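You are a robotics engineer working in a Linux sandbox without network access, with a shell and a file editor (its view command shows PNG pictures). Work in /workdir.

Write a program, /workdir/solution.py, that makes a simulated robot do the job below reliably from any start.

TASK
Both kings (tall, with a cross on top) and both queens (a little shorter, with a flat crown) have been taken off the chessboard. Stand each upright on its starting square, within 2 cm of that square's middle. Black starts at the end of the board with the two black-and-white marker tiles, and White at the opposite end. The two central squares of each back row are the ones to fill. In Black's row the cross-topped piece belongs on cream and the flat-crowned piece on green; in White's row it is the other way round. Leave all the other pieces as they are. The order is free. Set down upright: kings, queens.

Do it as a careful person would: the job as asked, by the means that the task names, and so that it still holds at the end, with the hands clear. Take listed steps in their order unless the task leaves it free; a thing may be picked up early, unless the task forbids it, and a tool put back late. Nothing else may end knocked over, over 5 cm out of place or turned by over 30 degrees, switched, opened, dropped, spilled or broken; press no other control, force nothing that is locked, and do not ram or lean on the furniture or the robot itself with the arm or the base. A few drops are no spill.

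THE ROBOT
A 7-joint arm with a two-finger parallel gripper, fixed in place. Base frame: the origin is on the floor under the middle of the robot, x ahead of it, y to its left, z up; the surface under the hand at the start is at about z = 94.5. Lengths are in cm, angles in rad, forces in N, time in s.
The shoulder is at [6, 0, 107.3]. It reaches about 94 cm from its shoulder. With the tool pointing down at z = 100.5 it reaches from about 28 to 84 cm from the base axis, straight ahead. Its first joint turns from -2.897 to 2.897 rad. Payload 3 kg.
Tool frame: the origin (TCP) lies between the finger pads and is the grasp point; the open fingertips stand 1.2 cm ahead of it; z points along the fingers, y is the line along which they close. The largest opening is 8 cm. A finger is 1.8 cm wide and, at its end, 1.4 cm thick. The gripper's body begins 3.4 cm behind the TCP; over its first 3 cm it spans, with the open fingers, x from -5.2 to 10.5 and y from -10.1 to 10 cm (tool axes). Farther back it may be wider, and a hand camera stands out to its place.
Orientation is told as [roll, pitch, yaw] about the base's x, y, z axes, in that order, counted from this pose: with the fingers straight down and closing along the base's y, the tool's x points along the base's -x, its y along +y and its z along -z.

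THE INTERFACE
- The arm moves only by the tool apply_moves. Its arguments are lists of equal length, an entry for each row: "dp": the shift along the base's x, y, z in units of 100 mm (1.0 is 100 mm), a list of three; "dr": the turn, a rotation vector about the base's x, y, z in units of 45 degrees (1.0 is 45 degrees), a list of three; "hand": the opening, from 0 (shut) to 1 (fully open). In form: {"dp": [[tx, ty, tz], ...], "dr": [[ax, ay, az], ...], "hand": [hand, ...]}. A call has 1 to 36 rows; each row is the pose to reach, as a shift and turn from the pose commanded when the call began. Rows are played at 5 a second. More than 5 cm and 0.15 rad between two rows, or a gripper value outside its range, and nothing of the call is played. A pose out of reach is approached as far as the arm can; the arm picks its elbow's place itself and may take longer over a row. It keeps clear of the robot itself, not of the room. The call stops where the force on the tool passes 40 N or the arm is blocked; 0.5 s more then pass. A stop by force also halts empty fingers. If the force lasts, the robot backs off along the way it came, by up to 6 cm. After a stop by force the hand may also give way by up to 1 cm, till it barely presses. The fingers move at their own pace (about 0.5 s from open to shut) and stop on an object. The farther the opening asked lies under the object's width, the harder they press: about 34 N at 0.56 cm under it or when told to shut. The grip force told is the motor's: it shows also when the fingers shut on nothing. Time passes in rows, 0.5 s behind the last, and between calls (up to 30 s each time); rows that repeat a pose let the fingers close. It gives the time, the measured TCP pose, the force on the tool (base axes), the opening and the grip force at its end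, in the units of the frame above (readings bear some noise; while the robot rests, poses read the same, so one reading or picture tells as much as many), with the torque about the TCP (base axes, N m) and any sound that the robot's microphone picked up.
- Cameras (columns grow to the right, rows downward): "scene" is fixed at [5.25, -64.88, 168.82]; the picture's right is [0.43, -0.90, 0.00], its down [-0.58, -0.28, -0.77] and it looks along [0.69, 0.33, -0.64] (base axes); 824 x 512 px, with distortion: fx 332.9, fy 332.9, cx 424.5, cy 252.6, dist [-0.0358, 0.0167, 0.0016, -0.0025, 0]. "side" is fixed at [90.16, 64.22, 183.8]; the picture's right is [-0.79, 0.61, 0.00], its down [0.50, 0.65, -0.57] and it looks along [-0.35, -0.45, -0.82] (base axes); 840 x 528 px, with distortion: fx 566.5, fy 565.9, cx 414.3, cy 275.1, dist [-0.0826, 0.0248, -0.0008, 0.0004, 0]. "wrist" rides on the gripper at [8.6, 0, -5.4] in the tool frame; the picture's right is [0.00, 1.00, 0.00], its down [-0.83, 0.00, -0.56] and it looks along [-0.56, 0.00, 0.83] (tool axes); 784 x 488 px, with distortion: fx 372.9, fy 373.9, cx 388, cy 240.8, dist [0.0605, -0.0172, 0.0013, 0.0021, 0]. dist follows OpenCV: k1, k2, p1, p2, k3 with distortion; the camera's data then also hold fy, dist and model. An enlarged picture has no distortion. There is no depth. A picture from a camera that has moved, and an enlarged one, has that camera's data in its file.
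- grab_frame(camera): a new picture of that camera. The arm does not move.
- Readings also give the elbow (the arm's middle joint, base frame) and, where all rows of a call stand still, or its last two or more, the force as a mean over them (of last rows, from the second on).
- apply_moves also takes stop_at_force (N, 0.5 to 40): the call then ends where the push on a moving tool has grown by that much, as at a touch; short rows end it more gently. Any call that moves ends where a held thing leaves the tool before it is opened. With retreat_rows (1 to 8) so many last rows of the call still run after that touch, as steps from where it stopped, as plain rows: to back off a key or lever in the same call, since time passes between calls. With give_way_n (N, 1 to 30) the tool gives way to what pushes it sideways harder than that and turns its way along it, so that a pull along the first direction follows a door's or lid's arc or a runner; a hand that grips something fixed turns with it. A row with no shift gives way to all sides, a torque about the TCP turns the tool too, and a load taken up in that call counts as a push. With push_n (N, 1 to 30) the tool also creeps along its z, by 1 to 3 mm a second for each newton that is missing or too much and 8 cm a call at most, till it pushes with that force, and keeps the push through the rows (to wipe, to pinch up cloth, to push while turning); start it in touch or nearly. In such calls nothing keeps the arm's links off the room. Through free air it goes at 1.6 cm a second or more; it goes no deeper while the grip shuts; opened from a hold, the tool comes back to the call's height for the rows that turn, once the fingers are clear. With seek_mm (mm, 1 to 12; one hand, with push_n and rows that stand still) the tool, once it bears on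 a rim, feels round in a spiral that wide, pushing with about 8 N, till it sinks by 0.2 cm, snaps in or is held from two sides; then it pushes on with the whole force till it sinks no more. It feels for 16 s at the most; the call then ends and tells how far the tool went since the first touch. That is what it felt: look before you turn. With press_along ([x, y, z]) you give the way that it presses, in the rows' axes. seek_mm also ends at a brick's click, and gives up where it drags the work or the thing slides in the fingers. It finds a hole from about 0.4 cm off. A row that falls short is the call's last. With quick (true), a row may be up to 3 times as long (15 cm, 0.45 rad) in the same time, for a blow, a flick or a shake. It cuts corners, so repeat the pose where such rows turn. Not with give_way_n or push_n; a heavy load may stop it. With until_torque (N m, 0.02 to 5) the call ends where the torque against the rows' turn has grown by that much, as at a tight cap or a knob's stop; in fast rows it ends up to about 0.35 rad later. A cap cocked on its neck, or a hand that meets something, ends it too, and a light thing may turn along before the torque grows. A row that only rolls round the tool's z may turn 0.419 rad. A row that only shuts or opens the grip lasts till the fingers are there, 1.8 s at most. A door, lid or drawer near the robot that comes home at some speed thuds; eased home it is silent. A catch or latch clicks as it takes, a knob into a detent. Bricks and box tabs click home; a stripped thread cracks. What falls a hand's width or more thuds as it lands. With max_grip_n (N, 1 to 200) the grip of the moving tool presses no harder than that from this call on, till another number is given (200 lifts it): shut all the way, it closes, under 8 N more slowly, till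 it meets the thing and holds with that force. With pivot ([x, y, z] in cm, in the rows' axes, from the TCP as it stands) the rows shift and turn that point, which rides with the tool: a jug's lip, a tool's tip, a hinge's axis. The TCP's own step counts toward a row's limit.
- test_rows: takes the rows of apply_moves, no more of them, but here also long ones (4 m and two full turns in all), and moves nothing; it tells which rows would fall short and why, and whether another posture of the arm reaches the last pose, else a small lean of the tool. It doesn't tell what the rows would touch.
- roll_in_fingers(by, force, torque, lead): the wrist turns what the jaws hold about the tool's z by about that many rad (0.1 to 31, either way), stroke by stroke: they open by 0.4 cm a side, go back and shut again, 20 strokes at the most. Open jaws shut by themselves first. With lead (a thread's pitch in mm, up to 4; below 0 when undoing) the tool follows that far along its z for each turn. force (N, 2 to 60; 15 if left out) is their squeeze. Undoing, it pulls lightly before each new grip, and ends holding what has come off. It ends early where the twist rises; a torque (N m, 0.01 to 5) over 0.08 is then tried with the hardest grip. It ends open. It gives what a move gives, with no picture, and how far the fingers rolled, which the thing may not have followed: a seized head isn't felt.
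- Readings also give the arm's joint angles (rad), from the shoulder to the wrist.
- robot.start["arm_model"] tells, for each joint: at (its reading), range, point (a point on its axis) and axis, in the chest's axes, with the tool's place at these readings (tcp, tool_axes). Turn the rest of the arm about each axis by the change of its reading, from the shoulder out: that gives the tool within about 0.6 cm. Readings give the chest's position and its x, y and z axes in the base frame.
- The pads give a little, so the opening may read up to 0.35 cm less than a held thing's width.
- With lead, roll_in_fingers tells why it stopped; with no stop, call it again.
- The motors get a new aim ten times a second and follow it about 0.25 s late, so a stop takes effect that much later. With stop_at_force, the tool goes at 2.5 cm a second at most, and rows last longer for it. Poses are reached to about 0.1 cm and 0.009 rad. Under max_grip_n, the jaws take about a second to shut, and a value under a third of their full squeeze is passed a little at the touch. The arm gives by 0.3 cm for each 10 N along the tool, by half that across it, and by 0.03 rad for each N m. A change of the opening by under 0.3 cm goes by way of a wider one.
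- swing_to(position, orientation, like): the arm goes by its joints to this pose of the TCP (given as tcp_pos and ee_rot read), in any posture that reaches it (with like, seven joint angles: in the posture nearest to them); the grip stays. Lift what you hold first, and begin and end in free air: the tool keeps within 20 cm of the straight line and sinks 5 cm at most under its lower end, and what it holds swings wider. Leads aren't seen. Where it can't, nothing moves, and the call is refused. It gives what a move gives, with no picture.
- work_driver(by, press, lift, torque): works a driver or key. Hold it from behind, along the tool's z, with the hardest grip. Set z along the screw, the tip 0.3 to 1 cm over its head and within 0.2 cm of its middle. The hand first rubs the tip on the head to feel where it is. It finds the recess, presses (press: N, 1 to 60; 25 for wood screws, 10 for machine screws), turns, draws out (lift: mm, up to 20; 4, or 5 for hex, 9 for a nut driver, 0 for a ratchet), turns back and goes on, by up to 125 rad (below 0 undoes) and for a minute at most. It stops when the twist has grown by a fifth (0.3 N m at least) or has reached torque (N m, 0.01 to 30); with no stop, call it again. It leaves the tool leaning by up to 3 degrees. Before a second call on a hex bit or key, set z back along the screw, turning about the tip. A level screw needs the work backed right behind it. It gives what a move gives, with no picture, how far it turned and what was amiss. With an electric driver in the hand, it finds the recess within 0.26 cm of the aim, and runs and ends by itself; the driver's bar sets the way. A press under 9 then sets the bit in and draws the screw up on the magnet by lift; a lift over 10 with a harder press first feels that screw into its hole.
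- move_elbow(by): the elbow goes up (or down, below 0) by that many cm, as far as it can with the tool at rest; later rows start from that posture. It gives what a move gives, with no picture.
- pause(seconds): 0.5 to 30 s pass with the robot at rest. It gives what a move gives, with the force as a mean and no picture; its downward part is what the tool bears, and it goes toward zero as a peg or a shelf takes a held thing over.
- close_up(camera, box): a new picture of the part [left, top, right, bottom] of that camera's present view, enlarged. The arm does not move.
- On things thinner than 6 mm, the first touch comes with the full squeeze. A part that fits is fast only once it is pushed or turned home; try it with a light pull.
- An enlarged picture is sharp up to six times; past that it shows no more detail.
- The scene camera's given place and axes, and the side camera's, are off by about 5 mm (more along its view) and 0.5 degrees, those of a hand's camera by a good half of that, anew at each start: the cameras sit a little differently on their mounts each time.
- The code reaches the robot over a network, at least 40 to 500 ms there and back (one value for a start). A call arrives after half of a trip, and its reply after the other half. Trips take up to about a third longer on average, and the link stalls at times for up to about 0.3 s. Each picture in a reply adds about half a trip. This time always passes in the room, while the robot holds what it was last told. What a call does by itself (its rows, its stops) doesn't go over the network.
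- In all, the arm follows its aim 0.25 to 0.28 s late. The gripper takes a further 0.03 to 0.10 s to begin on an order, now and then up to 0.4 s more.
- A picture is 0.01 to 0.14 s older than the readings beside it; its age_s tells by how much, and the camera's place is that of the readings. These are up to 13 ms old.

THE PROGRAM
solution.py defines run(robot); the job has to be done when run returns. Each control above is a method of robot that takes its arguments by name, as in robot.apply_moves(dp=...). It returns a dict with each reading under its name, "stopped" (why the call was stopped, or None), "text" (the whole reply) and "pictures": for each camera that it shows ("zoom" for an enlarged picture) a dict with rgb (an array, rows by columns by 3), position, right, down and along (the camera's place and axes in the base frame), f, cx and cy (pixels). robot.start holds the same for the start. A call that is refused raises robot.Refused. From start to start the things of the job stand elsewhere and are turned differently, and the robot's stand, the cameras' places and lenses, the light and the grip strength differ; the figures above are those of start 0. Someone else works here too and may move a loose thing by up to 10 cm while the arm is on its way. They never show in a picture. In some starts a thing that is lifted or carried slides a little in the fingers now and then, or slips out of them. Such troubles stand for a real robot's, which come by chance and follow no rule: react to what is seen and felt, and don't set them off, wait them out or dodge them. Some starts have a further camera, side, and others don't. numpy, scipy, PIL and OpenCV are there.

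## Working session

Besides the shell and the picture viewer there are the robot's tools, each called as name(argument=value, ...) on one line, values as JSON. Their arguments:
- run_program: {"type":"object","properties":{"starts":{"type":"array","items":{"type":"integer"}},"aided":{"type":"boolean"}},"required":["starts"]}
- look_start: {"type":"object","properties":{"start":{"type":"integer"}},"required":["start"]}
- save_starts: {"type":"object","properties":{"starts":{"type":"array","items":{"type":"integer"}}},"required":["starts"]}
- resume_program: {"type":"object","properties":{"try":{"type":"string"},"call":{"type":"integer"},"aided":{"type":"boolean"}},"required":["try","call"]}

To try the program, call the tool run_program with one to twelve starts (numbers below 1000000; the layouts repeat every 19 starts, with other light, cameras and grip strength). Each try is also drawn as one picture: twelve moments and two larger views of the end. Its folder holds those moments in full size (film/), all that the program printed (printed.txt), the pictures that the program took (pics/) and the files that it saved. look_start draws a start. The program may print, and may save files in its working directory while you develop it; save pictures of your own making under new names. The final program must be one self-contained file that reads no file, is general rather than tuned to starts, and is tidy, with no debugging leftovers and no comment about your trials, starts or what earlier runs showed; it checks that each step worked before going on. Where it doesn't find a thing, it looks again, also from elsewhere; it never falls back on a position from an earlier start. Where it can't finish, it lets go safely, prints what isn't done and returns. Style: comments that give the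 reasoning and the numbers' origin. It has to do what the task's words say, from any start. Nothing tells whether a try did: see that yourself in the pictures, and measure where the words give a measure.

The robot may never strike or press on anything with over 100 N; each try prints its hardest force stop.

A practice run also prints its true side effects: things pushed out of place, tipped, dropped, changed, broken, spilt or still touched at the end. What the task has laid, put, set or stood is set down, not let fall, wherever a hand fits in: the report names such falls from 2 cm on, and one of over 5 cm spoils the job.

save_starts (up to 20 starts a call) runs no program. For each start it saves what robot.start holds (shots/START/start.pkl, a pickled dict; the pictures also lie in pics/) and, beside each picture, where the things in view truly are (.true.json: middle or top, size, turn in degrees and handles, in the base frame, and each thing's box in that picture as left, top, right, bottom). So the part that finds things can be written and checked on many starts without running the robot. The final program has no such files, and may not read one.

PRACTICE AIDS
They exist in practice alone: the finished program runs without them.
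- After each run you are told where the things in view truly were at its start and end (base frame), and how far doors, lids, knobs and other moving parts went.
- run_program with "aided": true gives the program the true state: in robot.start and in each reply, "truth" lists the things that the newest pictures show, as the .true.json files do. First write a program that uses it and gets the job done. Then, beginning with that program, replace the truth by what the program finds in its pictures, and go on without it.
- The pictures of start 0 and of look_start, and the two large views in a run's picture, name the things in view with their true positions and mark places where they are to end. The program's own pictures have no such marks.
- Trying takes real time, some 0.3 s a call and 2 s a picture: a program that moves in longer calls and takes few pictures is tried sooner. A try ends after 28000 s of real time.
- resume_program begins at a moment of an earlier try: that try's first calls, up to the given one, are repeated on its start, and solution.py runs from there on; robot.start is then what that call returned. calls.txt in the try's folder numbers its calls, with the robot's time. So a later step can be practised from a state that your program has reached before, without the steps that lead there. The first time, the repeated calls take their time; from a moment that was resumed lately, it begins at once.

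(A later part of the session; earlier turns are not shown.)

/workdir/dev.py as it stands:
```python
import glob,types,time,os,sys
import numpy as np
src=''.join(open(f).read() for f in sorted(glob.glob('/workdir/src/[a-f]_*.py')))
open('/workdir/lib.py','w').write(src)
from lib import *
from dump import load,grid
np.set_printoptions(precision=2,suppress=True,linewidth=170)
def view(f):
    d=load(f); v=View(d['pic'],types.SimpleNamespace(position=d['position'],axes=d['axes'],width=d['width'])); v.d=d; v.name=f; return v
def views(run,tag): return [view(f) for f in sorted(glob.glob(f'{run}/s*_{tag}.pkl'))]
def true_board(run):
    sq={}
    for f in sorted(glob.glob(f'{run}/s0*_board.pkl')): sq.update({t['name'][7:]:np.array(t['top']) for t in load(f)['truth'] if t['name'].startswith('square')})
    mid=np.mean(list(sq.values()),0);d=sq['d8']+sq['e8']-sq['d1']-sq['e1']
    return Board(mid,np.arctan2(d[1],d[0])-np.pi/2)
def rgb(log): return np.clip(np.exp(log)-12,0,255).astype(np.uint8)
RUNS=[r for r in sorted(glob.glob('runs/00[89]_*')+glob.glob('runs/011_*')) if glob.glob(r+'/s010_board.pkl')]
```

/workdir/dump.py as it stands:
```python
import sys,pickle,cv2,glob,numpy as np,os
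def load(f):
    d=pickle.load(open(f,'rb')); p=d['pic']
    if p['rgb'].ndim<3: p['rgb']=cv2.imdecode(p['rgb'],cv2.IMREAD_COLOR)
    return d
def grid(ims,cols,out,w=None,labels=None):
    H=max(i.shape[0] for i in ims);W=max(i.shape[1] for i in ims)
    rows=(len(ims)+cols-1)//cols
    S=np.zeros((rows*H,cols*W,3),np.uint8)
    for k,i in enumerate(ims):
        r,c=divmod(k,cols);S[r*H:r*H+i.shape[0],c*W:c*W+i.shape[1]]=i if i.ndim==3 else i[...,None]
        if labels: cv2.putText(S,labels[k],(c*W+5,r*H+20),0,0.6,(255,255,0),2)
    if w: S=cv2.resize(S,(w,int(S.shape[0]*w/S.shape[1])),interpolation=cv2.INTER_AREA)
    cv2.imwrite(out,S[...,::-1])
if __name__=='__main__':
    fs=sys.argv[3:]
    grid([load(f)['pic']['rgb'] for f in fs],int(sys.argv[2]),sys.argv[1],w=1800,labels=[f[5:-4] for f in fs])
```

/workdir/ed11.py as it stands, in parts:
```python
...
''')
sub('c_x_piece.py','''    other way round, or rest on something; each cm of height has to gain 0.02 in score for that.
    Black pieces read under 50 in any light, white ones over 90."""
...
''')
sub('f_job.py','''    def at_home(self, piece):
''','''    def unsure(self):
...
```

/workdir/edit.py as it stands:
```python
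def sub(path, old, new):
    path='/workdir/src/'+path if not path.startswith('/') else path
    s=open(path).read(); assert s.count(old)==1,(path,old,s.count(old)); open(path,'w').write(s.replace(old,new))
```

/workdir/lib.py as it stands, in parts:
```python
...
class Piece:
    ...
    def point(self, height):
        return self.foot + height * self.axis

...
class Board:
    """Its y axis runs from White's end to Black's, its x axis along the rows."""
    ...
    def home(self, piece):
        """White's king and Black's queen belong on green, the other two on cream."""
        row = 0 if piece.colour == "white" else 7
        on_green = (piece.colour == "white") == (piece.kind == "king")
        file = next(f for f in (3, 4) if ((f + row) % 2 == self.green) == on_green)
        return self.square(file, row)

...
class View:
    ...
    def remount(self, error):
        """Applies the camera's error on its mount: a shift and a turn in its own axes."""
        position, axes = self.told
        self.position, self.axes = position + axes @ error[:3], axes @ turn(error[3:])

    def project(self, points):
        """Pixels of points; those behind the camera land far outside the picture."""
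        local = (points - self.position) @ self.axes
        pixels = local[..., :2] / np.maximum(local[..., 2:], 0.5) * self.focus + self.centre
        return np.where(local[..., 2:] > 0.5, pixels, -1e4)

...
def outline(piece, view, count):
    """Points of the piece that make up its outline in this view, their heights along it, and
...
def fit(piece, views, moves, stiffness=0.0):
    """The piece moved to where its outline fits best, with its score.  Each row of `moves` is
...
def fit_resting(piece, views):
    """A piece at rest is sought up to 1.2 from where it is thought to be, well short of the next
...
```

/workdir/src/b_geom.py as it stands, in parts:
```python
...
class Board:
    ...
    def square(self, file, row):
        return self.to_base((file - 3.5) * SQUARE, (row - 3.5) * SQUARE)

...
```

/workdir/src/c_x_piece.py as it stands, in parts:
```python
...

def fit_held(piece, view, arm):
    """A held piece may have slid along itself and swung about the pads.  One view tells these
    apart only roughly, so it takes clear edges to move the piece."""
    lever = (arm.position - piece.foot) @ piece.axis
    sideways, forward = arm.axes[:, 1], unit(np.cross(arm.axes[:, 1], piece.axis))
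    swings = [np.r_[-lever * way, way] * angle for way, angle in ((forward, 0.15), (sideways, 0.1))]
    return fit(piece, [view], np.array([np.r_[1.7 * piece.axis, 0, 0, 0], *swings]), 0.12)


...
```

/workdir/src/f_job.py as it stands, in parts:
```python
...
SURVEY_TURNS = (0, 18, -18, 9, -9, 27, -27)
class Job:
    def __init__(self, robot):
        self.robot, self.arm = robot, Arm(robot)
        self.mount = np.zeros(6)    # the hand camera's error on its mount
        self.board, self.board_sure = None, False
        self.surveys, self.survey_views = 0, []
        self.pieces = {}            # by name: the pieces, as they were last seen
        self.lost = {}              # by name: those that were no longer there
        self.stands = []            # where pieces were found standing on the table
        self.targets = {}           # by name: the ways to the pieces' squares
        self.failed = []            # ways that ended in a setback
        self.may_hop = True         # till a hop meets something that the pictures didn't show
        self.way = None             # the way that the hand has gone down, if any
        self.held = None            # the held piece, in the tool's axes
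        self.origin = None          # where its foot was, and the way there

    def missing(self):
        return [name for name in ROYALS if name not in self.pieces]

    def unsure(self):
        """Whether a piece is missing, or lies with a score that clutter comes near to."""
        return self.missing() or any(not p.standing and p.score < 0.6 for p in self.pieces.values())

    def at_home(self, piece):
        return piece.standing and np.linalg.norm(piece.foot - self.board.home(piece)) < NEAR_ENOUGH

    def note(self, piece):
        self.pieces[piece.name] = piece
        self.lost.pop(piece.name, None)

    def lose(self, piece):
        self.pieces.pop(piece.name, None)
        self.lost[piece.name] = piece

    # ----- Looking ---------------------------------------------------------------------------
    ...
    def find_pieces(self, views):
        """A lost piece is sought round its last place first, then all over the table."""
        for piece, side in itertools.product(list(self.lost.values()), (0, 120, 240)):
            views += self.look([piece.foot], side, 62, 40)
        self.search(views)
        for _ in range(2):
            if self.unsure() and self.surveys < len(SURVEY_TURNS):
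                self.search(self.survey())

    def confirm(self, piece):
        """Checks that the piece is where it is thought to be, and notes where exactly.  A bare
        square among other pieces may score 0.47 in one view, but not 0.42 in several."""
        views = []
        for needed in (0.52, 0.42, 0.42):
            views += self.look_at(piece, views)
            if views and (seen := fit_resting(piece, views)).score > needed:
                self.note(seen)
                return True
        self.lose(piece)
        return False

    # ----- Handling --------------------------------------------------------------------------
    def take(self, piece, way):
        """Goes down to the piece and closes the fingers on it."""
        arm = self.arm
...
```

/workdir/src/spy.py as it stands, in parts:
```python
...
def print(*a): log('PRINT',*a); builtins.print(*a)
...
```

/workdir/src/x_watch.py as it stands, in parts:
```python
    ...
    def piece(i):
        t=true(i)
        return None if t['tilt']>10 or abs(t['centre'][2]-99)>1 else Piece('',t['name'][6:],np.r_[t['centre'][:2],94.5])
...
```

resume_program(try="037_start1905", call=86, aided=true)

```text
start 1905: the program ran to its end; ended at 181 s after 1 calls; force stops 0; side effects: none; picture: runs/042_start1905/film.png
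truly, at the start (base frame, cm): chess king middle [57.2, -63.8, 99.3], turned 147.0 degrees; square e8 top [81.5, -13.9, 98.1], turned -44.0 degrees; chess queen middle [68.8, -54.3, 98.8], turned 59.0 degrees; square d8 top [78.7, -11.2, 98.1], turned -44.0 degrees; chess king middle [24.2, -36.9, 99.3], turned -65.0 degrees; square e1 top [62.5, -33.7, 98.1], turned -44.0 degrees; chess queen middle [29.8, -28.9, 98.8], turned -137.0 degrees; square d1 top [59.6, -31.0, 98.1], turned -44.0 degrees; chess rook middle [51.2, -22.8, 101.7], turned -163.0 degrees; chess pawn middle [53.9, -19.9, 101.1], turned -119.0 degrees; chess knight middle [53.9, -25.3, 101.9], turned 105.0 degrees; chess pawn middle [56.8, -22.8, 101.1], turned 139.0 degrees; chess bishop middle [56.9, -28.3, 102.0], turned 136.0 degrees; chess pawn middle [59.6, -25.4, 101.1], turned -47.0 degrees; chess pawn middle [67.5, -5.9, 101.1], turned -61.0 degrees; chess pawn middle [67.8, -16.9, 101.1], turned -72.0 degrees
truly, at the end (base frame, cm): chess king middle [57.2, -63.8, 99.3], turned 147.0 degrees; square e8 top [81.5, -13.9, 98.1], turned -44.0 degrees; chess queen middle [68.8, -54.3, 98.8], turned 59.0 degrees; square d8 top [78.7, -11.2, 98.1], turned -44.0 degrees; chess king middle [62.5, -34.2, 103.1], turned -97.0 degrees; square e1 top [62.5, -33.7, 98.1], turned -44.0 degrees; chess queen middle [59.6, -30.9, 102.4], turned 169.0 degrees; square d1 top [59.6, -31.0, 98.1], turned -44.0 degrees; chess bishop middle [65.3, -36.4, 102.0], turned 36.0 degrees; chess bishop middle [56.9, -28.3, 102.0], turned 136.0 degrees; chess pawn middle [68.2, -33.7, 101.1], turned 146.0 degrees; chess knight middle [70.9, -30.8, 101.9], turned 15.0 degrees; chess pawn middle [59.6, -25.4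, 101.1], turned -47.0 degrees; chess pawn middle [70.7, -36.3, 101.1], turned 45.0 degrees; chess knight middle [53.9, -25.3, 101.9], turned 105.0 degrees; chess rook middle [70.8, -41.8, 101.7], turned -115.0 degrees
180.2 [62.36, -33.67, 116.72] [0.0, 0.002, -0.803] 2.93 [-0.5, -0.9, 0.6] None
chess king [57.2, -63.8, 99.3] 0
chess queen [68.8, -54.3, 98.8] 0
chess king [62.5, -34.2, 103.1] 4
chess queen [59.6, -30.9, 102.4] 0
```

```bash
cd /workdir && cat src/b_geom.py | sed -n 1,263p
```

```text
def unit(v):
    return v / np.maximum(np.linalg.norm(v, axis=-1, keepdims=True), 1e-9)


def heading(angle):
    """Level unit vector(s) at this angle from the base's x."""
    angle = np.asarray(angle, float)
    return np.stack([np.cos(angle), np.sin(angle), np.zeros_like(angle)], -1)


def turn(rotvec):
    return Rotation.from_rotvec(rotvec).as_matrix()


def box_distance(points, middle, half):
    """Distance of points from an axis-parallel box, negative inside."""
    out = np.abs(points - middle) - half
    return np.linalg.norm(np.maximum(out, 0), axis=-1) + np.minimum(out.max(-1), 0)


@dataclass(eq=False)
class Piece:
    colour: str
    kind: str
    foot: np.ndarray = None                                  # middle of its underside
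    axis: np.ndarray = field(default_factory=UP.copy)        # from the foot to the top
    score: float = 0.0                                       # how well pictures bear it out

    @property
    def name(self):
        return f"{self.colour} {self.kind}"

    @property
    def standing(self):
        return self.axis[2] > 0.9

    @property
    def direction(self):
        return np.arctan2(self.axis[1], self.axis[0])

    def point(self, height):
        return self.foot + height * self.axis

    def laid(self, middle, direction, board, ends=(0, 0)):
        """The piece lying with its middle over that point, and its foot and head so far off the
        table.  The foot is wider than the head, so on level ground its axis slopes by 0.08."""
        slope = (ends[1] - ends[0]) / 8 - 0.08
        level = np.sqrt(1 - slope ** 2) * heading(direction)
        foot = np.r_[(middle - 4.3 * level)[:2], board.table_z + 1.6 + ends[0]]
        return replace(self, foot=foot, axis=level + slope * UP)

    def overlaps(self, other):
        """Whether both are one and the same: two middles can't be nearer than a foot is wide."""
        return np.linalg.norm((self.point(4) - other.point(4))[:2]) < 2.5

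    def balls(self):
        return np.array([(*self.point(h), r) for h, r in WRAP[self.kind]])


@dataclass(eq=False)
class Board:
    """Its y axis runs from White's end to Black's, its x axis along the rows."""
    middle: np.ndarray
    yaw: float
    green: int = 0          # (file + row) % 2 of the green squares, both counted from 0
    empty: frozenset = frozenset()      # squares that were seen to be bare

    @property
    def axes(self):
        return turn(self.yaw * UP)

    @property
    def table_z(self):
        return self.middle[2] - BOARD_RISE

    def to_base(self, x, y):
        x, y = np.broadcast_arrays(x, y)
        return self.middle + np.stack([x, y, np.zeros(x.shape)], -1) @ self.axes.T

    def to_board(self, points):
        return (points - self.middle) @ self.axes

    def square(self, file, row):
        return self.to_base((file - 3.5) * SQUARE, (row - 3.5) * SQUARE)

    def home(self, piece):
        """White's king and Black's queen belong on green, the other two on cream."""
        row = 0 if piece.colour == "white" else 7
        on_green = (piece.colour == "white") == (piece.kind == "king")
        file = next(f for f in (3, 4) if ((f + row) % 2 == self.green) == on_green)
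        return self.square(file, row)

    def under(self, point):
        return np.abs(self.to_board(point)[:2]).max() < FRAME

    def distance(self, points):
        """Distance from the board's slab, taken to reach down to the table."""
        return box_distance(self.to_board(points), -2 * UP, np.array([FRAME, FRAME, 2.2]))

    def balls(self):
        """The other pieces: every square counts as taken unless it was seen bare."""
        free = self.empty | {(3, 0), (4, 0), (3, 7), (4, 7)}
        return np.vstack([Piece("", "other", self.square(*at)).balls()
                          for at in itertools.product(range(8), repeat=2) if at not in free])


# ---------------------------------------------------------------------------------------------
# The arm's shape and reach
# ---------------------------------------------------------------------------------------------
SHOULDER = np.array([6.0, 0.0, 107.3])
TOOL_DOWN = np.diag([-1.0, 1.0, -1.0])      # the tool's axes when its orientation reads zero
# Per joint: offset, length, twist (modified Denavit-Hartenberg), then the sign and the zero of
# its reading.  They reproduce the points and axes in robot.start["arm_model"].
LINKS = [(0, 0, 0, 1, 0), (0, 0, -np.pi / 2, 1, 0), (0, 31.6, np.pi / 2, 1, 0),
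         (8.25, 0, np.pi / 2, -1, 0), (-8.25, 38.4, -np.pi / 2, 1, 0),
         (0, 0, np.pi / 2, -1, np.pi), (8.8, 20.7, np.pi / 2, 1, np.pi)]
# The joints' ranges, less about 0.15 because the arm's own posture strays from the planned one.
# The shoulder leans back only as far as near grips need; the elbow ends where the arm is straight.
JOINT_MIN = np.array([-2.7, -1.0, -2.7, 0.47, -2.7, -0.42, -3.5])
JOINT_MAX = np.array([2.7, 1.6, 2.7, 2.88, 2.7, 2.97, 1.9])
# Balls (link, x, y, z, radius) around the links from the upper arm to the wrist, and boxes
# (middle, half size; tool axes) around the hand, fitted to the robot's outline in pictures.
ARM_BALLS = np.array([
    (1, 0, -13, 0, 6), (1, 0, -18, 0, 6), (2, 0, 0, -10, 6), (2, 2, 1.5, -6, 5.8),
    (2, 5, 3.5, -3, 5.8), (2, 8.25, 6, 0, 5.6), (2, 8.25, 2, 0, 5.6), (3, 0, 0, 2, 5.6),
    (3, 0, 0, 6, 5.6), (3, -4, 3, 3.5, 5.8), (3, -8.25, 6.5, 1, 5.8), (3, -8.25, 11, 0, 6),
    (4, 0, 0, -22, 6), (4, 0, 4, -18, 5.2), (4, 0, 2.5, -13, 5.2), (4, 0, 7.5, -13, 4),
    (4, 0, 4, -6.5, 5.2), (4, 0, 8.5, -7, 4), (4, 0, 8, 0, 5), (4, 0, 4, 0, 5.4),
    (5, 0, 0, 1, 5.2), (5, 4.4, 0, 0, 5.2), (5, 8.8, 3.5, 0, 5), (5, 8.8, -1.5, 0, 5),
    (6, 0, 0, -13.2, 4.8), (6, 0, -6.4, -12.2, 3.4)])
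HAND_BOXES = np.array([
    [(0, 0, -5), (2.2, 10.2, 1.6)], [(0, 0, -8.7), (3.2, 10.4, 2.3)],       # body
    [(-3.6, 0, -5.9), (1.6, 1.6, 2.5)],                                     # block on its back
    [(8.8, 0, -5.9), (2.0, 1.6, 2.1)], [(5.5, 0, -8), (2.5, 0.7, 3)]])      # camera and bracket
ARM_DOUBT = 0.5         # the links' places are less sure than the hand's
CORNERS = np.array(list(itertools.product((-1, 1), repeat=3)))


def hand_boxes(opening):
    """The hand's boxes with those of both pads and both fingers."""
    y = opening / 2
    fingers = [box for s in (-1, 1) for box in ([(0, s * (y + 0.7), 0.2), (0.9, 0.7, 1.0)],
                                                [(0, s * (y + 1.6), -2.1), (1.05, 1.0, 1.3)])]
    return np.concatenate([HAND_BOXES, fingers])


def link_frames(joints):
    """The seven links' frames (n, 7, 4, 4) for n postures; the last one is the tool's."""
    joints = np.atleast_2d(joints)
    frame = np.tile(np.eye(4), (len(joints), 1, 1))
    frame[:, :3, 3] = SHOULDER
    frames = []
    for (offset, length, twist, sign, zero), reading in zip(LINKS, joints.T):
        c, s = np.cos(sign * reading + zero), np.sin(sign * reading + zero)
        ct, st = np.cos(twist), np.sin(twist)
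        step = np.zeros_like(frame)
        step[:, 0, 0], step[:, 0, 1] = c, -s
        step[:, 1, 0], step[:, 1, 1] = s * ct, c * ct
        step[:, 2, 0], step[:, 2, 1] = s * st, c * st
        step[:, 1:3, 2] = -st, ct
        step[:, :, 3] = offset, -length * st, length * ct, 1
        frame = frame @ step
        frames.append(frame)
    return np.stack(frames, 1)


def bearing(points):
    """Direction of points as seen from the shoulder."""
    return np.arctan2(points[..., 1] - SHOULDER[1], points[..., 0] - SHOULDER[0])


def reach(points):
    return np.linalg.norm((points - SHOULDER)[..., :2], axis=-1)


def tool_axes(facing, lean):
    """The tool with its camera on the side `facing` and its fingertips swung up towards that
    side by `lean`.  The fingers always close along a level line, so they don't twist a piece."""
    facing, lean = np.broadcast_arrays(np.asarray(facing, float), np.asarray(lean, float))
    c, s = np.cos(lean)[..., None], np.sin(lean)[..., None]
    x, z = c * heading(facing) + s * UP, s * heading(facing) - c * UP
    return np.stack([x, np.cross(z, x), z], -1)


def solve_arm(positions, axes):
    """Postures for n tool poses with the elbow straight up (joint 3 at zero), and for each
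    whether it exists.  Damped least squares, begun from a half-stretched arm."""
    positions, axes = np.reshape(positions, (-1, 3)), np.reshape(axes, (-1, 3, 3))
    joints = np.tile([0.0, 0.3, 0, 1.5, 0, 1.2, 0], (len(positions), 1))
    joints[:, 0] = bearing(positions)
    roll = joints[:, 0] - np.arctan2(axes[:, 1, 1], axes[:, 0, 1]) + np.pi / 2
    low = (JOINT_MIN[6] + JOINT_MAX[6]) / 2 - np.pi
    joints[:, 6] = (roll - low) % (2 * np.pi) + low
    signs = np.array([link[3] for link in LINKS]) * [1, 1, 0, 1, 1, 1, 1]
    found = np.zeros(len(joints), bool)
    for _ in range(40):
        left = np.flatnonzero(~found)
        if not len(left):
            break
        frames = link_frames(joints[left])
        tcp, spin = frames[:, 6, :3, 3], frames[:, :, :3, 2] * signs[:, None]
        twist = Rotation.from_matrix(axes[left] @ frames[:, 6, :3, :3].transpose(0, 2, 1))
        # 30 cm of shift weigh as much as one radian.
        error = np.hstack([(positions[left] - tcp) / 30, twist.as_rotvec()])
        found[left] = np.linalg.norm(error, axis=1) < 0.001
        slope = np.concatenate([np.cross(spin, tcp[:, None] - frames[:, :, :3, 3]) / 30, spin], 2)
        normal = slope.transpose(0, 2, 1) @ slope + 2e-4 * np.eye(6)
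        step = (slope @ np.linalg.solve(normal, error[..., None]))[..., 0]
        step *= np.minimum(1, 0.3 / (np.abs(step).max(1, keepdims=True) + 1e-9))
        joints[left] = np.clip(joints[left] + step, JOINT_MIN, JOINT_MAX)
    return joints, found & (joints[:, 1] >= farthest_back(joints[:, 0]))


def farthest_back(first_joint):
    """How far the shoulder may lean back.  A mast stands behind the robot on its left, so the
    elbow has less room when the arm points to the front right."""
    return np.where((first_joint > -1.4) & (first_joint < -0.45), -0.82, JOINT_MIN[1])


def arm_centres(frames):
    links = frames[:, ARM_BALLS[:, 0].astype(int)]
    return (links[..., :3, :3] @ ARM_BALLS[:, 1:4, None])[..., 0] + links[..., :3, 3]


def body_points(joints, opening):
    """Per posture, points on the hand and in the arm, and how far the robot reaches round each."""
    frames, boxes = link_frames(joints), hand_boxes(opening)
    # Points along each box's long (y) edges, since an edge may meet the board between corners.
    edges = np.vstack([CORNERS * [1, t, 1] for t in (1, 0.6, 0.2)])
    local = (boxes[:, None, 0] + boxes[:, None, 1] * edges).reshape(-1, 3)
    hand = local @ frames[:, 6, :3, :3].transpose(0, 2, 1) + frames[:, 6, None, :3, 3]
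    return (np.concatenate([hand, arm_centres(frames)], 1),
            np.r_[np.zeros(len(local)), ARM_BALLS[:, 4] + ARM_DOUBT])


def lowest(joints):
    """Per posture, the height above the table of the robot's lowest part.  Within 30 cm of the
    shoulder there is only the upper arm, which can't get much higher and isn't counted."""
    points, radii = body_points(joints, 8.0)
    near = np.linalg.norm(points - SHOULDER, axis=-1) < 30
    return np.where(near & (radii > 0), np.inf, points[..., 2] - radii).min(1) - TABLE_Z


def room_from_ground(joints, opening, board):
    """Per posture, the least gap between the robot and the table or the board's slab."""
    points, radii = body_points(joints, opening)
    return (np.minimum(points[..., 2] - board.table_z, board.distance(points)) - radii).min(1)


def room_from_balls(joints, opening, balls):
    """Per posture, the least gap between the robot and any of the balls (x, y, z, radius)."""
    frames = link_frames(joints)
    if not len(balls):
        return np.full(len(frames), np.inf)
    local = (balls[:, :3] - frames[:, 6, None, :3, 3]) @ frames[:, 6, :3, :3]
    hand = np.min([box_distance(local, *box) for box in hand_boxes(opening)], 0)
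    centres = arm_centres(frames)
    squares = ((centres ** 2).sum(-1)[..., None] + (balls[:, :3] ** 2).sum(-1)
               - 2 * centres @ balls[:, :3].T)
    arm = (np.sqrt(np.maximum(squares, 0)) - ARM_BALLS[:, 4, None]).min(1)
    return (np.minimum(hand, arm - ARM_DOUBT) - balls[:, 3]).min(1)
```

```bash
cd /workdir && cat src/c_w_board.py; cat edit.py; cat t27.py | head -60
```

```text
# ---------------------------------------------------------------------------------------------
# Finding the board
# ---------------------------------------------------------------------------------------------
FIELD = 4 * SQUARE                      # from the board's middle to the edge of its squares
TILE_ROW, TILE_RISE = 19.1, 1.3         # the marker tiles: from the middle, and above the squares
FARTHEST = 100                          # from the shoulder: nothing farther can be taken
SEARCH = [(-20.0, 115.0), (-105.0, 105.0)]      # the spans of x and y that are searched


def plane(x, y, z):
    """A grid of points: x grows along its columns and y along its rows."""
    return np.stack(np.broadcast_arrays(x[None, :], y[:, None], z), -1)


def mean_over_views(samples, doubt=1e-6):
    """The mean of (values, seen) pairs over the views that see each point, else zero.  `doubt`
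    counts as so many views of zero, so that what several views show weighs more."""
    total = sum(values * seen for values, seen in samples)
    return (total / (sum(seen * 1.0 for _, seen in samples) + doubt)).astype(np.float32)


def locate_board(views):
    """The board to about 1 cm and up to quarter turns: where a top view, pieced together from
    all pictures, best matches green and cream checks in a red frame."""
    step = 0.5
    x, y = (np.arange(*span, step) for span in SEARCH)
    points = plane(x, y, TABLE_Z + BOARD_RISE)
    reds, checks = [], []
    for view in views:
        log, seen = view.sample(view.log, points)
        reds.append((np.clip(log[..., 0] - log[..., 1:].max(-1) - 0.3, 0, 0.5) * 2, seen))
        light = log[..., 0]     # green is darkest in the red channel
        checks.append((np.clip(light - cv2.GaussianBlur(light, (0, 0), 5), -0.5, 0.5) * 2, seen))
    red, check = mean_over_views(reds), mean_over_views(checks)
    offsets = np.arange(-54, 55) * step
    best = (0.6, None)          # the board scores 1.1 or more, anything else under 0.4
    for yaw in np.radians(np.arange(0, 90, 2)):
        local = plane(offsets, offsets, 0.0) @ turn(yaw * UP)
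        out = np.abs(local).max(-1)
        frame, field_ = (out > FIELD) & (out < FRAME), out < FIELD
        squares = np.sign(np.sin(np.pi * local[..., :2] / SQUARE).prod(-1)) * field_
        score = (cv2.filter2D(red, -1, frame / frame.sum() - field_ / field_.sum())
                 + np.abs(cv2.filter2D(check, -1, squares / field_.sum())))
        row, column = np.unravel_index(score.argmax(), score.shape)
        if score[row, column] > best[0]:
            best = score[row, column], Board(points[row, column], yaw)
    return best[1]


def find_corners(view, board):
    """Inner corners of the checks that no piece hides: their places on the board, and pixels."""
    step, arm, play = 0.1, 8, 14        # cm a cell; cells to a pattern's edge; cells of search
    offsets = np.arange(-arm - play, arm + play + 1) * step
    ramp = np.clip(np.arange(-arm, arm + 1) / 1.5, -1, 1)
    pattern = np.outer(ramp, ramp).astype(np.float32)
    places, pixels = [], []
    for x, y in itertools.product(np.arange(-3, 4) * SQUARE, repeat=2):
        points = board.to_base(x + offsets, y + offsets[:, None])
        patch, seen = view.sample(view.log[..., 0], points)
        match = np.abs(cv2.matchTemplate(np.exp(patch), pattern, cv2.TM_CCOEFF_NORMED))
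        match *= cv2.erode(seen.astype(np.uint8), np.ones(pattern.shape))[arm:-arm, arm:-arm]
        row, column = np.unravel_index(match.argmax(), match.shape)
        if match[row, column] > 0.9 and 0 < min(row, column) and max(row, column) < 2 * play:
            # The top of a parabola through the best match and its two neighbours.
            tops = [(c - a) / (2 * (2 * b - a - c) + 1e-6) for a, b, c in
                    (match[row, column - 1:column + 2], match[row - 1:row + 2, column])]
            shift = (np.array([column, row]) + tops - play) * step
            places.append((x, y))
            pixels.append(view.project(board.to_base(x + shift[0], y + shift[1])))
    return np.reshape(places, (-1, 2)), np.reshape(pixels, (-1, 2))


def measure_board(views, board):
    """Fits the board's place and the camera's error on its mount to the corners in all views.
    Returns both, or None if the pictures don't bear the board out."""
    start, values = board, np.zeros(10)
    # The mount is off by about 0.3 cm and 0.3 degrees; the board's place is left free.
    doubt = np.array([50, 50, 50, 50, 0.3, 0.3, 0.3, 0.005, 0.005, 0.005])

    def apply(values):
        for view in views:
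            view.remount(values[4:])
        return replace(start, middle=start.middle + values[:3], yaw=start.yaw + values[3])

    def misses(values):
        board = apply(values)
        return np.concatenate([(view.project(board.to_base(*places.T)) - pixels).ravel()
                               for view, (places, pixels) in zip(views, corners)])

    for _ in range(2):      # the second search starts from the first fit, so it finds more
        corners = [find_corners(view, board) for view in views]
        if sum(len(places) >= 10 for places, _ in corners) < 2:
            return None
        values = least_squares(lambda v: np.r_[misses(v) / 0.4, v / doubt], values,
                               loss="soft_l1", x_scale=[1, 1, 1, 0.03] + [1] * 3 + [0.03] * 3).x
        board = apply(values)
    return (board, values[4:]) if np.median(np.abs(misses(values))) < 1.0 else None


def board_in_place(view, board):
    """From above a back row ten or more corners show within 2 pixels of their places; with the
    board shifted by half a square, none do."""
    places, pixels = find_corners(view, board)
    misses = np.linalg.norm(view.project(board.to_base(*places.T)) - pixels, axis=1)
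    return (misses < 7).sum() >= 4


def tile_score(view, board):
    """How clearly a marker tile, a black square ring in a white one, shows along Black's end:
    the contrast of the two rings on the tile's second weakest side, for a piece may hide one."""
    step = 0.1
    points = board.to_base(np.arange(-24, 24, step), TILE_ROW + np.arange(-5, 5, step)[:, None])
    white, seen = view.sample(view.log.min(-1), points + TILE_RISE * UP)
    side = np.zeros((63, 63), np.float32)       # the tile is 6.2 wide, each of its rings 0.6
    side[1:5, 12:51], side[7:11, 12:51] = 1 / 156, -1 / 156
    sides = [cv2.matchTemplate(white, np.rot90(side, k).copy(), cv2.TM_CCORR) for k in range(4)]
    whole = cv2.erode(seen.astype(np.uint8), np.ones((41, 41)))[31:-31, 31:-31]
    return float((np.sort(sides, 0)[1] * whole).max())


def read_board(views, board):
    """Turns the board's axes so that Black's end is the one with the tiles, and notes which
    squares are green and which are bare.  None if no end clearly has the tiles."""
    turned = [replace(board, yaw=board.yaw + k * np.pi / 2) for k in range(4)]
    scores = [max(tile_score(view, option) for view in views) for option in turned]
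    if max(scores) < max(0.6, 1.3 * sorted(scores)[-2]):      # tiles score 1.5 or more
        return None
    board = turned[int(np.argmax(scores))]
    squares = np.array(list(itertools.product(range(8), repeat=2)))
    parity = squares.sum(1) % 2
    # Points that even a pawn's foot would cover.
    ring = np.vstack([r * heading(np.arange(12) * np.pi / 6) for r in (0.5, 0.85, 1.2)])
    points = board.square(*squares.T)[:, None] + ring
    bare, lighter = np.zeros(64, bool), 0.0
    for view in views:
        log, seen = view.sample(view.log, points)
        seen, colour = seen.all(1), np.median(log, 1)
        even = seen & (np.ptp(log.mean(-1), axis=1) < 0.15)
        if min((even & (parity == p)).sum() for p in (0, 1)) < 4:
            continue
        # Most even squares are bare, so their median is the square's own colour in this light.
        own = np.array([np.median(colour[even & (parity == p)], 0) for p in (0, 1)])
        lighter += own[1].mean() - own[0].mean()
        off = colour - own[parity]
        bare |= even & (np.abs(off.mean(1)) < 0.3) & (np.ptp(off, axis=1) < 0.08)
    if not lighter:
        return None
    empty = frozenset(map(tuple, squares[bare].tolist()))
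    return replace(board, green=int(lighter < 0), empty=empty)
def sub(path, old, new):
    path='/workdir/src/'+path if not path.startswith('/') else path
    s=open(path).read(); assert s.count(old)==1,(path,old,s.count(old)); open(path,'w').write(s.replace(old,new))
from fallen import *
D=pickle.load(open('fallen.pkl','rb'))
for run,n,c,loc,exs in(('runs/037_start1902',2,[80.4,16.5,96.9],(257,281),[(226,229),(252,254),(372,374)]),('runs/037_start1905',5,[57.2,-38.2,97.3],(170,174),[(181,183)])):
    b=Board(**D[n][0]); V=pics(run,*loc)
    for v in V: v.remount(D[n][1])
    g=[g for g in scan_lying(V,b,2.5) if np.linalg.norm((g.point(4.3)-c)[:2])<3][0]
    for ex in exs:
        E=pics(run,*ex); [v.remount(D[n][1]) for v in E]; p=g
        for views in (E[:1],E):
            t=time.time(); p=identify(p,views,b); print(n,ex,len(views),p.name,p.point(4.85)-c,p.axis,round(p.score,2),f'{time.time()-t:.1f}s')
    home=[Piece(c_,k) for c_ in('white','black') for k in PROFILE]; others=[replace(q,foot=b.home(q)) for q in home if q.name!='black king']
    takes=Ways(p,b).best(others); puts=Ways(replace(p,foot=b.home(p),axis=UP),b).best(others)
    for k,w in takes.items(): print('   ',np.array(k),round(w.worth,2),w.path[3],w.axes[3][:,2])
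    S=pics(run,1,33,8.0); [v.remount(D[n][1]) for v in S]
    T,_,_=layout(n); stands=[np.r_[t['centre'][:2],94.5] for t in T if t['name'] in('chess king','chess queen')]
    t=time.time(); spots,cl=free_spots(p,others,b,stands,S); plan=choose_transfer(p,takes,puts,others,b,spots,cl)
    print('PLAN',len(spots),plan and (plan[0].foot,plan[0].axis,plan[1].grip,plan[1].worth,plan[2].worth),time.time()-t)
```

```bash
cd /workdir && cat fallen.py | head -50; cat lg.sh; ls *.py | tr '\n' ' '
```

```text
from layouts import *
def png_view(f,width=4.0):
    j=json.load(open(f[:-4]+'.json')); j['rgb']=cv2.imread(f)[...,::-1]
    R=np.array([j[k] for k in('right','down','along')]).T
    M=np.array([[0,1,0],[-0.83,0,-0.56],[-0.56,0,0.83]]).T; M/=np.linalg.norm(M,axis=0)
    axes=R@M.T; pos=np.array(j['position'])-axes@CAMERA_PLACE
    v=View(j,types.SimpleNamespace(position=pos,axes=axes,width=width)); v.name=f; v.n=int(os.path.basename(f)[:3]); return v
def pics(run,a,b,width=4.0): return [png_view(f,width) for f in sorted(glob.glob(run+'/pics/*_wrist.png')) if a<=int(os.path.basename(f)[:3])<=b]
def setup(run,n):
    V=pics(run,1,46,8.0); b=locate_board(V); b,m=measure_board(V,b); return read_board(V,b),m
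if __name__=='__main__':
    out={}
    for run,n in(('runs/037_start1902',2),('runs/037_start1905',5)):
        b,m=setup(run,n); print(b.middle,b.yaw,m); out[n]=(vars(b),m)
    pickle.dump(out,open('fallen.pkl','wb'))
#!/bin/bash
grep -v "force on the tool changed" $1/log.txt | grep -v "examine.*->$" | grep -vE "^     ! .*\['hardest press[^']*'(, 'stops so far: [0-9]+')?\]$" | grep -vE "MOVED.*tilt (9[0-9]|[4-8][0-9]) tcp.*12[0-9]\.[0-9]+\]$" | cut -c1-${2:-190}
base.py dev.py dump.py ed1.py ed10.py ed11.py ed12.py ed2.py ed3.py ed4.py ed5.py ed6.py ed7.py ed8.py ed9.py edit.py exp1.py fallen.py kin.py layouts.py lib.py overlay.py prof.py sheet.py slides.py solution.py summ.py t1.py t10.py t11.py t12.py t13.py t14.py t15.py t16.py t17.py t18.py t19.py t2.py t20.py t21.py t22.py t23.py t24.py t25.py t26.py t27.py t28.py t29.py t3.py t30.py t4.py t5.py t6.py t7.py t8.py t9.py t_sag.py unused.py 
```

```bash
cd /workdir && cat layouts.py; cat base.py | head -40; cat t30.py | head -40; cat t29.py | head -30
```

```text
from dev import *
import json,pickle
def truth(n):
    T={}
    for f in glob.glob(f'shots/{n}/pics/*.true.json'):
        d=json.load(open(f)); d=d if isinstance(d,list) else d.get('things',d)
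        for t in d: T[t['name'],tuple(t.get('centre',t.get('top',[])))]=t
    return list(T.values())
def layout(n):
    T=truth(n)
    sq={t['name'][7:]:np.array(t['top']) for t in T if t['name'].startswith('square')}
    mid=np.mean(list(sq.values()),0);d=sq['d8']+sq['e8']-sq['d1']-sq['e1']
    board=Board(mid,np.arctan2(d[1],d[0])-np.pi/2)
    return T,sq,board
if __name__=='__main__':
  occ=set()
  for run in RUNS[:6]:
    b=true_board(run); o=set()
    for f in glob.glob(run+'/s0*_board.pkl'):
        for t in load(f)['truth']:
            if t['name'].startswith('chess') and 'centre' in t and t['name'] not in('chess king','chess queen') and 'board' not in t['name']:
                l=b.to_board(np.array(t['centre']))[:2]/SQUARE+3.5; o.add(tuple(np.rint(l).astype(int).tolist()))
    print(run,len(o),sorted(o))
  for n in range(19):
    T,sq,b=layout(n)
    P=[t for t in T if t['name'] in('chess king','chess queen')]
    print(n,len(sq),np.round(b.middle,1),round(np.degrees(b.yaw)),[(t['name'][6],*np.round([reach(np.array(t['centre'])),np.degrees(bearing(np.array(t['centre'])))]).astype(int).tolist()) for t in P], sorted({t['name'] for t in T if not t['name'].startswith(('square','chess'))}))
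import numpy as np, cv2, pickle, time
from scipy.spatial.transform import Rotation as Rot
R0=np.diag([-1.,1.,-1.])
def pose(r): return np.array(r['tcp_pos'],float), Rot.from_euler('xyz',r['ee_rot']).as_matrix()@R0
def rpy(R): return Rot.from_matrix(R@R0).as_euler('xyz').tolist()
def ori(az,tilt,roll):
    "tool leaning outward toward azimuth az by tilt, rolled about own z (degrees)"
    az,tilt,roll=np.radians([az,tilt,roll])
    return (Rot.from_euler('z',az)*Rot.from_euler('y',-tilt)*Rot.from_euler('z',roll)).as_matrix()@R0
def short(r):
    return ' | '.join(l for l in r['text'].split('\n') if not l.startswith(('chest','torque','joints allow')))
class A:
    def __init__(s,robot): s.robot=robot; s.r=robot.start; s.hand=1.0; s.n=0
    def rows(s,p,R,step=4.0,turn=0.13):
        p0,Rc=pose(s.r); d=np.array(p)-p0; w=Rot.from_matrix(R@Rc.T).as_rotvec()
        n=int(max(1,np.ceil(np.linalg.norm(d)/step),np.ceil(np.linalg.norm(w)/turn)))
        return d,w,n
    def go(s,p,R,hand=None,step=4.0,hold=0,**kw):
        if hand is not None: s.hand=hand
        while True:
            d,w,n=s.rows(p,R,step)
            m=min(n,36-hold); t=np.arange(1,m+1)/n; t=np.r_[t,[t[-1]]*hold]
            s.r=s.robot.apply_moves(dp=(t[:,None]*d/10).tolist(),dr=(t[:,None]*w/(np.pi/4)).tolist(),hand=[s.hand]*len(t),**kw)
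            print('go',np.round(p,2),short(s.r))
            if m==n or s.r['stopped']: return s.r
    def save(s,name,r):
        d=dict(r); d['state']={k:v for k,v in s.r.items() if k not in('pictures','truth')}
        pickle.dump(d,open(name+'.pkl','wb'))
    def zoom(s,cam,c,pt,w,h,name):
        v=np.array(pt)-c['position']; u=c['cx']+c['f']*(v@c['right'])/(v@c['along']); vv=c['cy']+c['f']*(v@c['down'])/(v@c['along'])
        H,W=c['rgb'].shape[:2]
        l=int(np.clip(u-w/2,0,W-w));t=int(np.clip(vv-h/2,0,H-h))
        r=s.robot.close_up(camera=cam,box=[l,t,l+w,t+h]); s.save(name,r); return r
from fallen import *
tiles=[]
for v in pics('runs/037_start1905',60,165,1.7):
    if v.position[2]<124 and v.n in (67,75,82,85,87,90,94,103,110,112,115,121,129,131,152,161):
        im=cv2.resize(rgb(v.log),(320,199),interpolation=cv2.INTER_AREA); cv2.putText(im,f'{v.n} {v.position.round()}',(3,14),0,0.5,(255,255,0),1); tiles.append(im)
tiles=(tiles+[0*tiles[0]]*16)[:16]
cv2.imwrite('tmp.png',np.vstack([np.hstack(tiles[i:i+4]) for i in range(0,16,4)])[...,::-1])
from fallen import *
D=pickle.load(open('fallen.pkl','rb'))
def contrast(p,views):
    h=np.linspace(0.4,8,20); r=np.interp(h,*PROFILE[p.kind].T); out=[]
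    for v in views:
        a=unit(np.cross(p.axis,p.foot-v.position))
        pts=p.point(h[:,None])[None]+np.array([-r-0.7,-r/2,r/2,r+0.7])[...,None]*a
        l,s=v.sample(v.log,pts); l=l.mean(-1)
        d=np.median([l[1]-l[0],l[2]-l[3]],axis=1); out.append(d)
    return np.array(out)
rows=[]
for k in (0,1):
    for name,p,fs,t in pickle.load(open(f'/tmp/ly{k}.pkl','rb')):
        p=Piece(**p); V=[view(f) for f in fs]; [v.remount(v.d['mount']) for v in V]; b=Board(**V[0].d['board'])
        if p.score<0.4: continue
        flat=fit_resting(p.laid(p.point(4.3),p.direction,b),V)
        rows.append((bool(t),p.score,f"{name} {p.name} s={p.score:.2f} flat={flat.score:.2f} z={p.point(4.3)[2]-b.table_z:.1f} L={lightness(p,V):.0f} c={contrast(p,V).ravel()}"))
b=Board(**D[2][0])
for ex in [(226,229),(252,254),(372,374),(374,377)]:
    E=pics('runs/037_start1902',*ex); [v.remount(D[2][1]) for v in E]
    p=fit_resting(Piece('black','king').laid(np.array([80.4,16,0]),1.36,b,(0,1.6)),E); flat=fit_resting(p.laid(p.point(4.3),p.direction,b),E)
    p2=fit_resting(Piece('black','king').laid(np.array([80.4,16,0]),1.36,b,(0,2.0)),E)
    rows.append((True,p.score,f"1902 {ex} s={p.score:.2f} {p2.score:.2f} flat={flat.score:.2f} L={lightness(p,E):.0f} c={contrast(p,E).ravel()}"))
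for r in sorted(rows,key=lambda r:(r[0],r[1])): print('T' if r[0] else 'f',r[2])
```

```bash
cd /workdir && cat dev.py && cat > t31.py <<'EOF'
from fallen import *
run='runs/041_start1905'
def tilted(p,V):
    # lean about the middle
    moves=np.array([np.r_[0.5*e,0,0,0] for e in np.eye(3)[:2]]); 
    q=fit(p,V,np.array([np.r_[-4.3*0.08*e,0.08*e] for e in np.eye(3)[:2]]))
    return q
for name,ids in (('white king',(15,16,17)),('black king',(19,20,21)),('black queen',(22,23,24))):
    V=[view(f'{run}/s{i:03d}_confirm.pkl') for i in ids]
    for v in V: v.remount(v.d['mount'])
    b=Board(**V[0].d['board']); p=Piece(*name.split()); p.foot=b.home(p)
    for k in (1,2,3):
        q=fit_resting(p,V[:k]); r=tilted(q,V[:k]); print(name,k,q.foot,round(q.score,2),'|',r.foot,r.axis,round(r.score,2))
    if name=='white king':
        tiles=[]
        for v in V:
            im=rgb(v.log).copy(); o=outline(r,v,80)[0]
            for u in v.project(o): cv2.circle(im,tuple(np.int32(u)),1,(255,0,255),-1)
            c=v.project(r.point(4.5)).astype(int); im=im[max(c[1]-110,0):c[1]+110,max(c[0]-110,0):c[0]+110]; tiles.append(cv2.resize(im,(440,440)))
        cv2.imwrite('tmp.png',np.hstack(tiles)[...,::-1])
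EOF
python3 t31.py
```

```text
import glob,types,time,os,sys
import numpy as np
src=''.join(open(f).read() for f in sorted(glob.glob('/workdir/src/[a-f]_*.py')))
open('/workdir/lib.py','w').write(src)
from lib import *
from dump import load,grid
np.set_printoptions(precision=2,suppress=True,linewidth=170)
def view(f):
    d=load(f); v=View(d['pic'],types.SimpleNamespace(position=d['position'],axes=d['axes'],width=d['width'])); v.d=d; v.name=f; return v
def views(run,tag): return [view(f) for f in sorted(glob.glob(f'{run}/s*_{tag}.pkl'))]
def true_board(run):
    sq={}
    for f in sorted(glob.glob(f'{run}/s0*_board.pkl')): sq.update({t['name'][7:]:np.array(t['top']) for t in load(f)['truth'] if t['name'].startswith('square')})
    mid=np.mean(list(sq.values()),0);d=sq['d8']+sq['e8']-sq['d1']-sq['e1']
    return Board(mid,np.arctan2(d[1],d[0])-np.pi/2)
def rgb(log): return np.clip(np.exp(log)-12,0,255).astype(np.uint8)
RUNS=[r for r in sorted(glob.glob('runs/00[89]_*')+glob.glob('runs/011_*')) if glob.glob(r+'/s010_board.pkl')]
white king 1 [ 61.84 -33.99  98.08] 0.3 | [ 62.29 -34.4   98.08] [-0.1   0.09  0.99] 0.36
white king 2 [ 62.31 -34.19  98.08] 0.35 | [ 62.03 -34.43  98.08] [0.07 0.06 1.  ] 0.47
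white king 3 [ 62.31 -34.17  98.08] 0.41 | [ 62.05 -34.42  98.08] [0.06 0.06 1.  ] 0.55
black king 1 [ 81.15 -13.46  98.08] 0.19 | [ 80.72 -13.76  98.08] [0.1  0.07 0.99] 0.22
black king 2 [ 81.04 -13.85  98.08] 0.19 | [ 80.77 -13.77  98.08] [ 0.06 -0.02  1.  ] 0.21
black king 3 [ 81.04 -13.84  98.08] 0.13 | [ 80.86 -13.87  98.08] [0.04 0.01 1.  ] 0.13
black queen 1 [78.46 -9.91 98.08] 0.22 | [78.57 -9.87 98.08] [-0.03 -0.01  1.  ] 0.24
black queen 2 [78.5  -9.93 98.08] 0.07 | [ 78.6  -10.19  98.08] [-0.02  0.06  1.  ] 0.07
black queen 3 [ 79.34 -10.9   98.08] 0.08 | [ 79.18 -11.08  98.08] [0.04 0.04 1.  ] 0.12
```

```bash
cd /workdir && cat > ed13.py <<'EOF'
from edit import sub
sub('c_x_piece.py','''def fit_held(piece, view, arm):''','''def fit_leaning(piece, views):
    """A standing piece, allowed to lean by up to 5 degrees about its middle."""
    return fit(piece, views, np.array([np.r_[-4.3 * way, way] for way in 0.08 * np.eye(2, 3)]))


def fit_held(piece, view, arm):''')
sub('f_job.py','''                self.note(seen)
                return True
        self.lose(piece)
''','''                self.note(seen)
                return True
        # With the rim of its foot on the frame's lip, a piece leans by 4 degrees and scores less.
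        if len(views) > 1 and self.at_home(seen) and fit_leaning(seen, views).score > 0.47:
            self.note(seen)
            return True
        self.lose(piece)
''')
sub('f_job.py','''        self.surveys, self.survey_views = 0, []
''','''        self.surveys, self.survey_views = 0, []
        self.most_surveys = 4       # the first, and three more for pieces that it doesn't show
''')
sub('f_job.py','''        self.pieces.pop(piece.name, None)
        self.lost[piece.name] = piece
''','''        """A piece that was surely there and is gone has changed the scene: new surveys pay."""
        self.pieces.pop(piece.name, None)
        if piece.score > SURE and piece.name not in self.lost:
            self.most_surveys = self.surveys + 3
        self.lost[piece.name] = piece
''')
sub('f_job.py','''        return self.missing() or any(not p.standing and p.score < 0.6 for p in self.pieces.values())
''','''        return self.missing() or any(not (p.standing or p.score > 0.6) for p in self.pieces.values())
''') if 0 else None
sub('f_job.py','''            if self.unsure() and self.surveys < len(SURVEY_TURNS):''','''            if self.unsure() and self.surveys < self.most_surveys:''')
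sub('b_geom.py','''        """White's king and Black's queen belong on green, the other two on cream."""''',
'''        """White's king and Black's queen belong on green, the other two on cream.  The spot is
        0.2 inward of the square's middle, so that the foot stays off the frame's lip."""''')
sub('b_geom.py','''        return self.square(file, row)

    def under''','''        return self.square(file, np.clip(row, 0.05, 6.95))

    def under''')
EOF
python3 ed13.py; grep -n "SURE\|0\.6" src/f_job.py
```

```text
38:        return self.missing() or any(not p.standing and p.score < 0.6 for p in self.pieces.values())
50:        if piece.score > SURE and piece.name not in self.lost:
```

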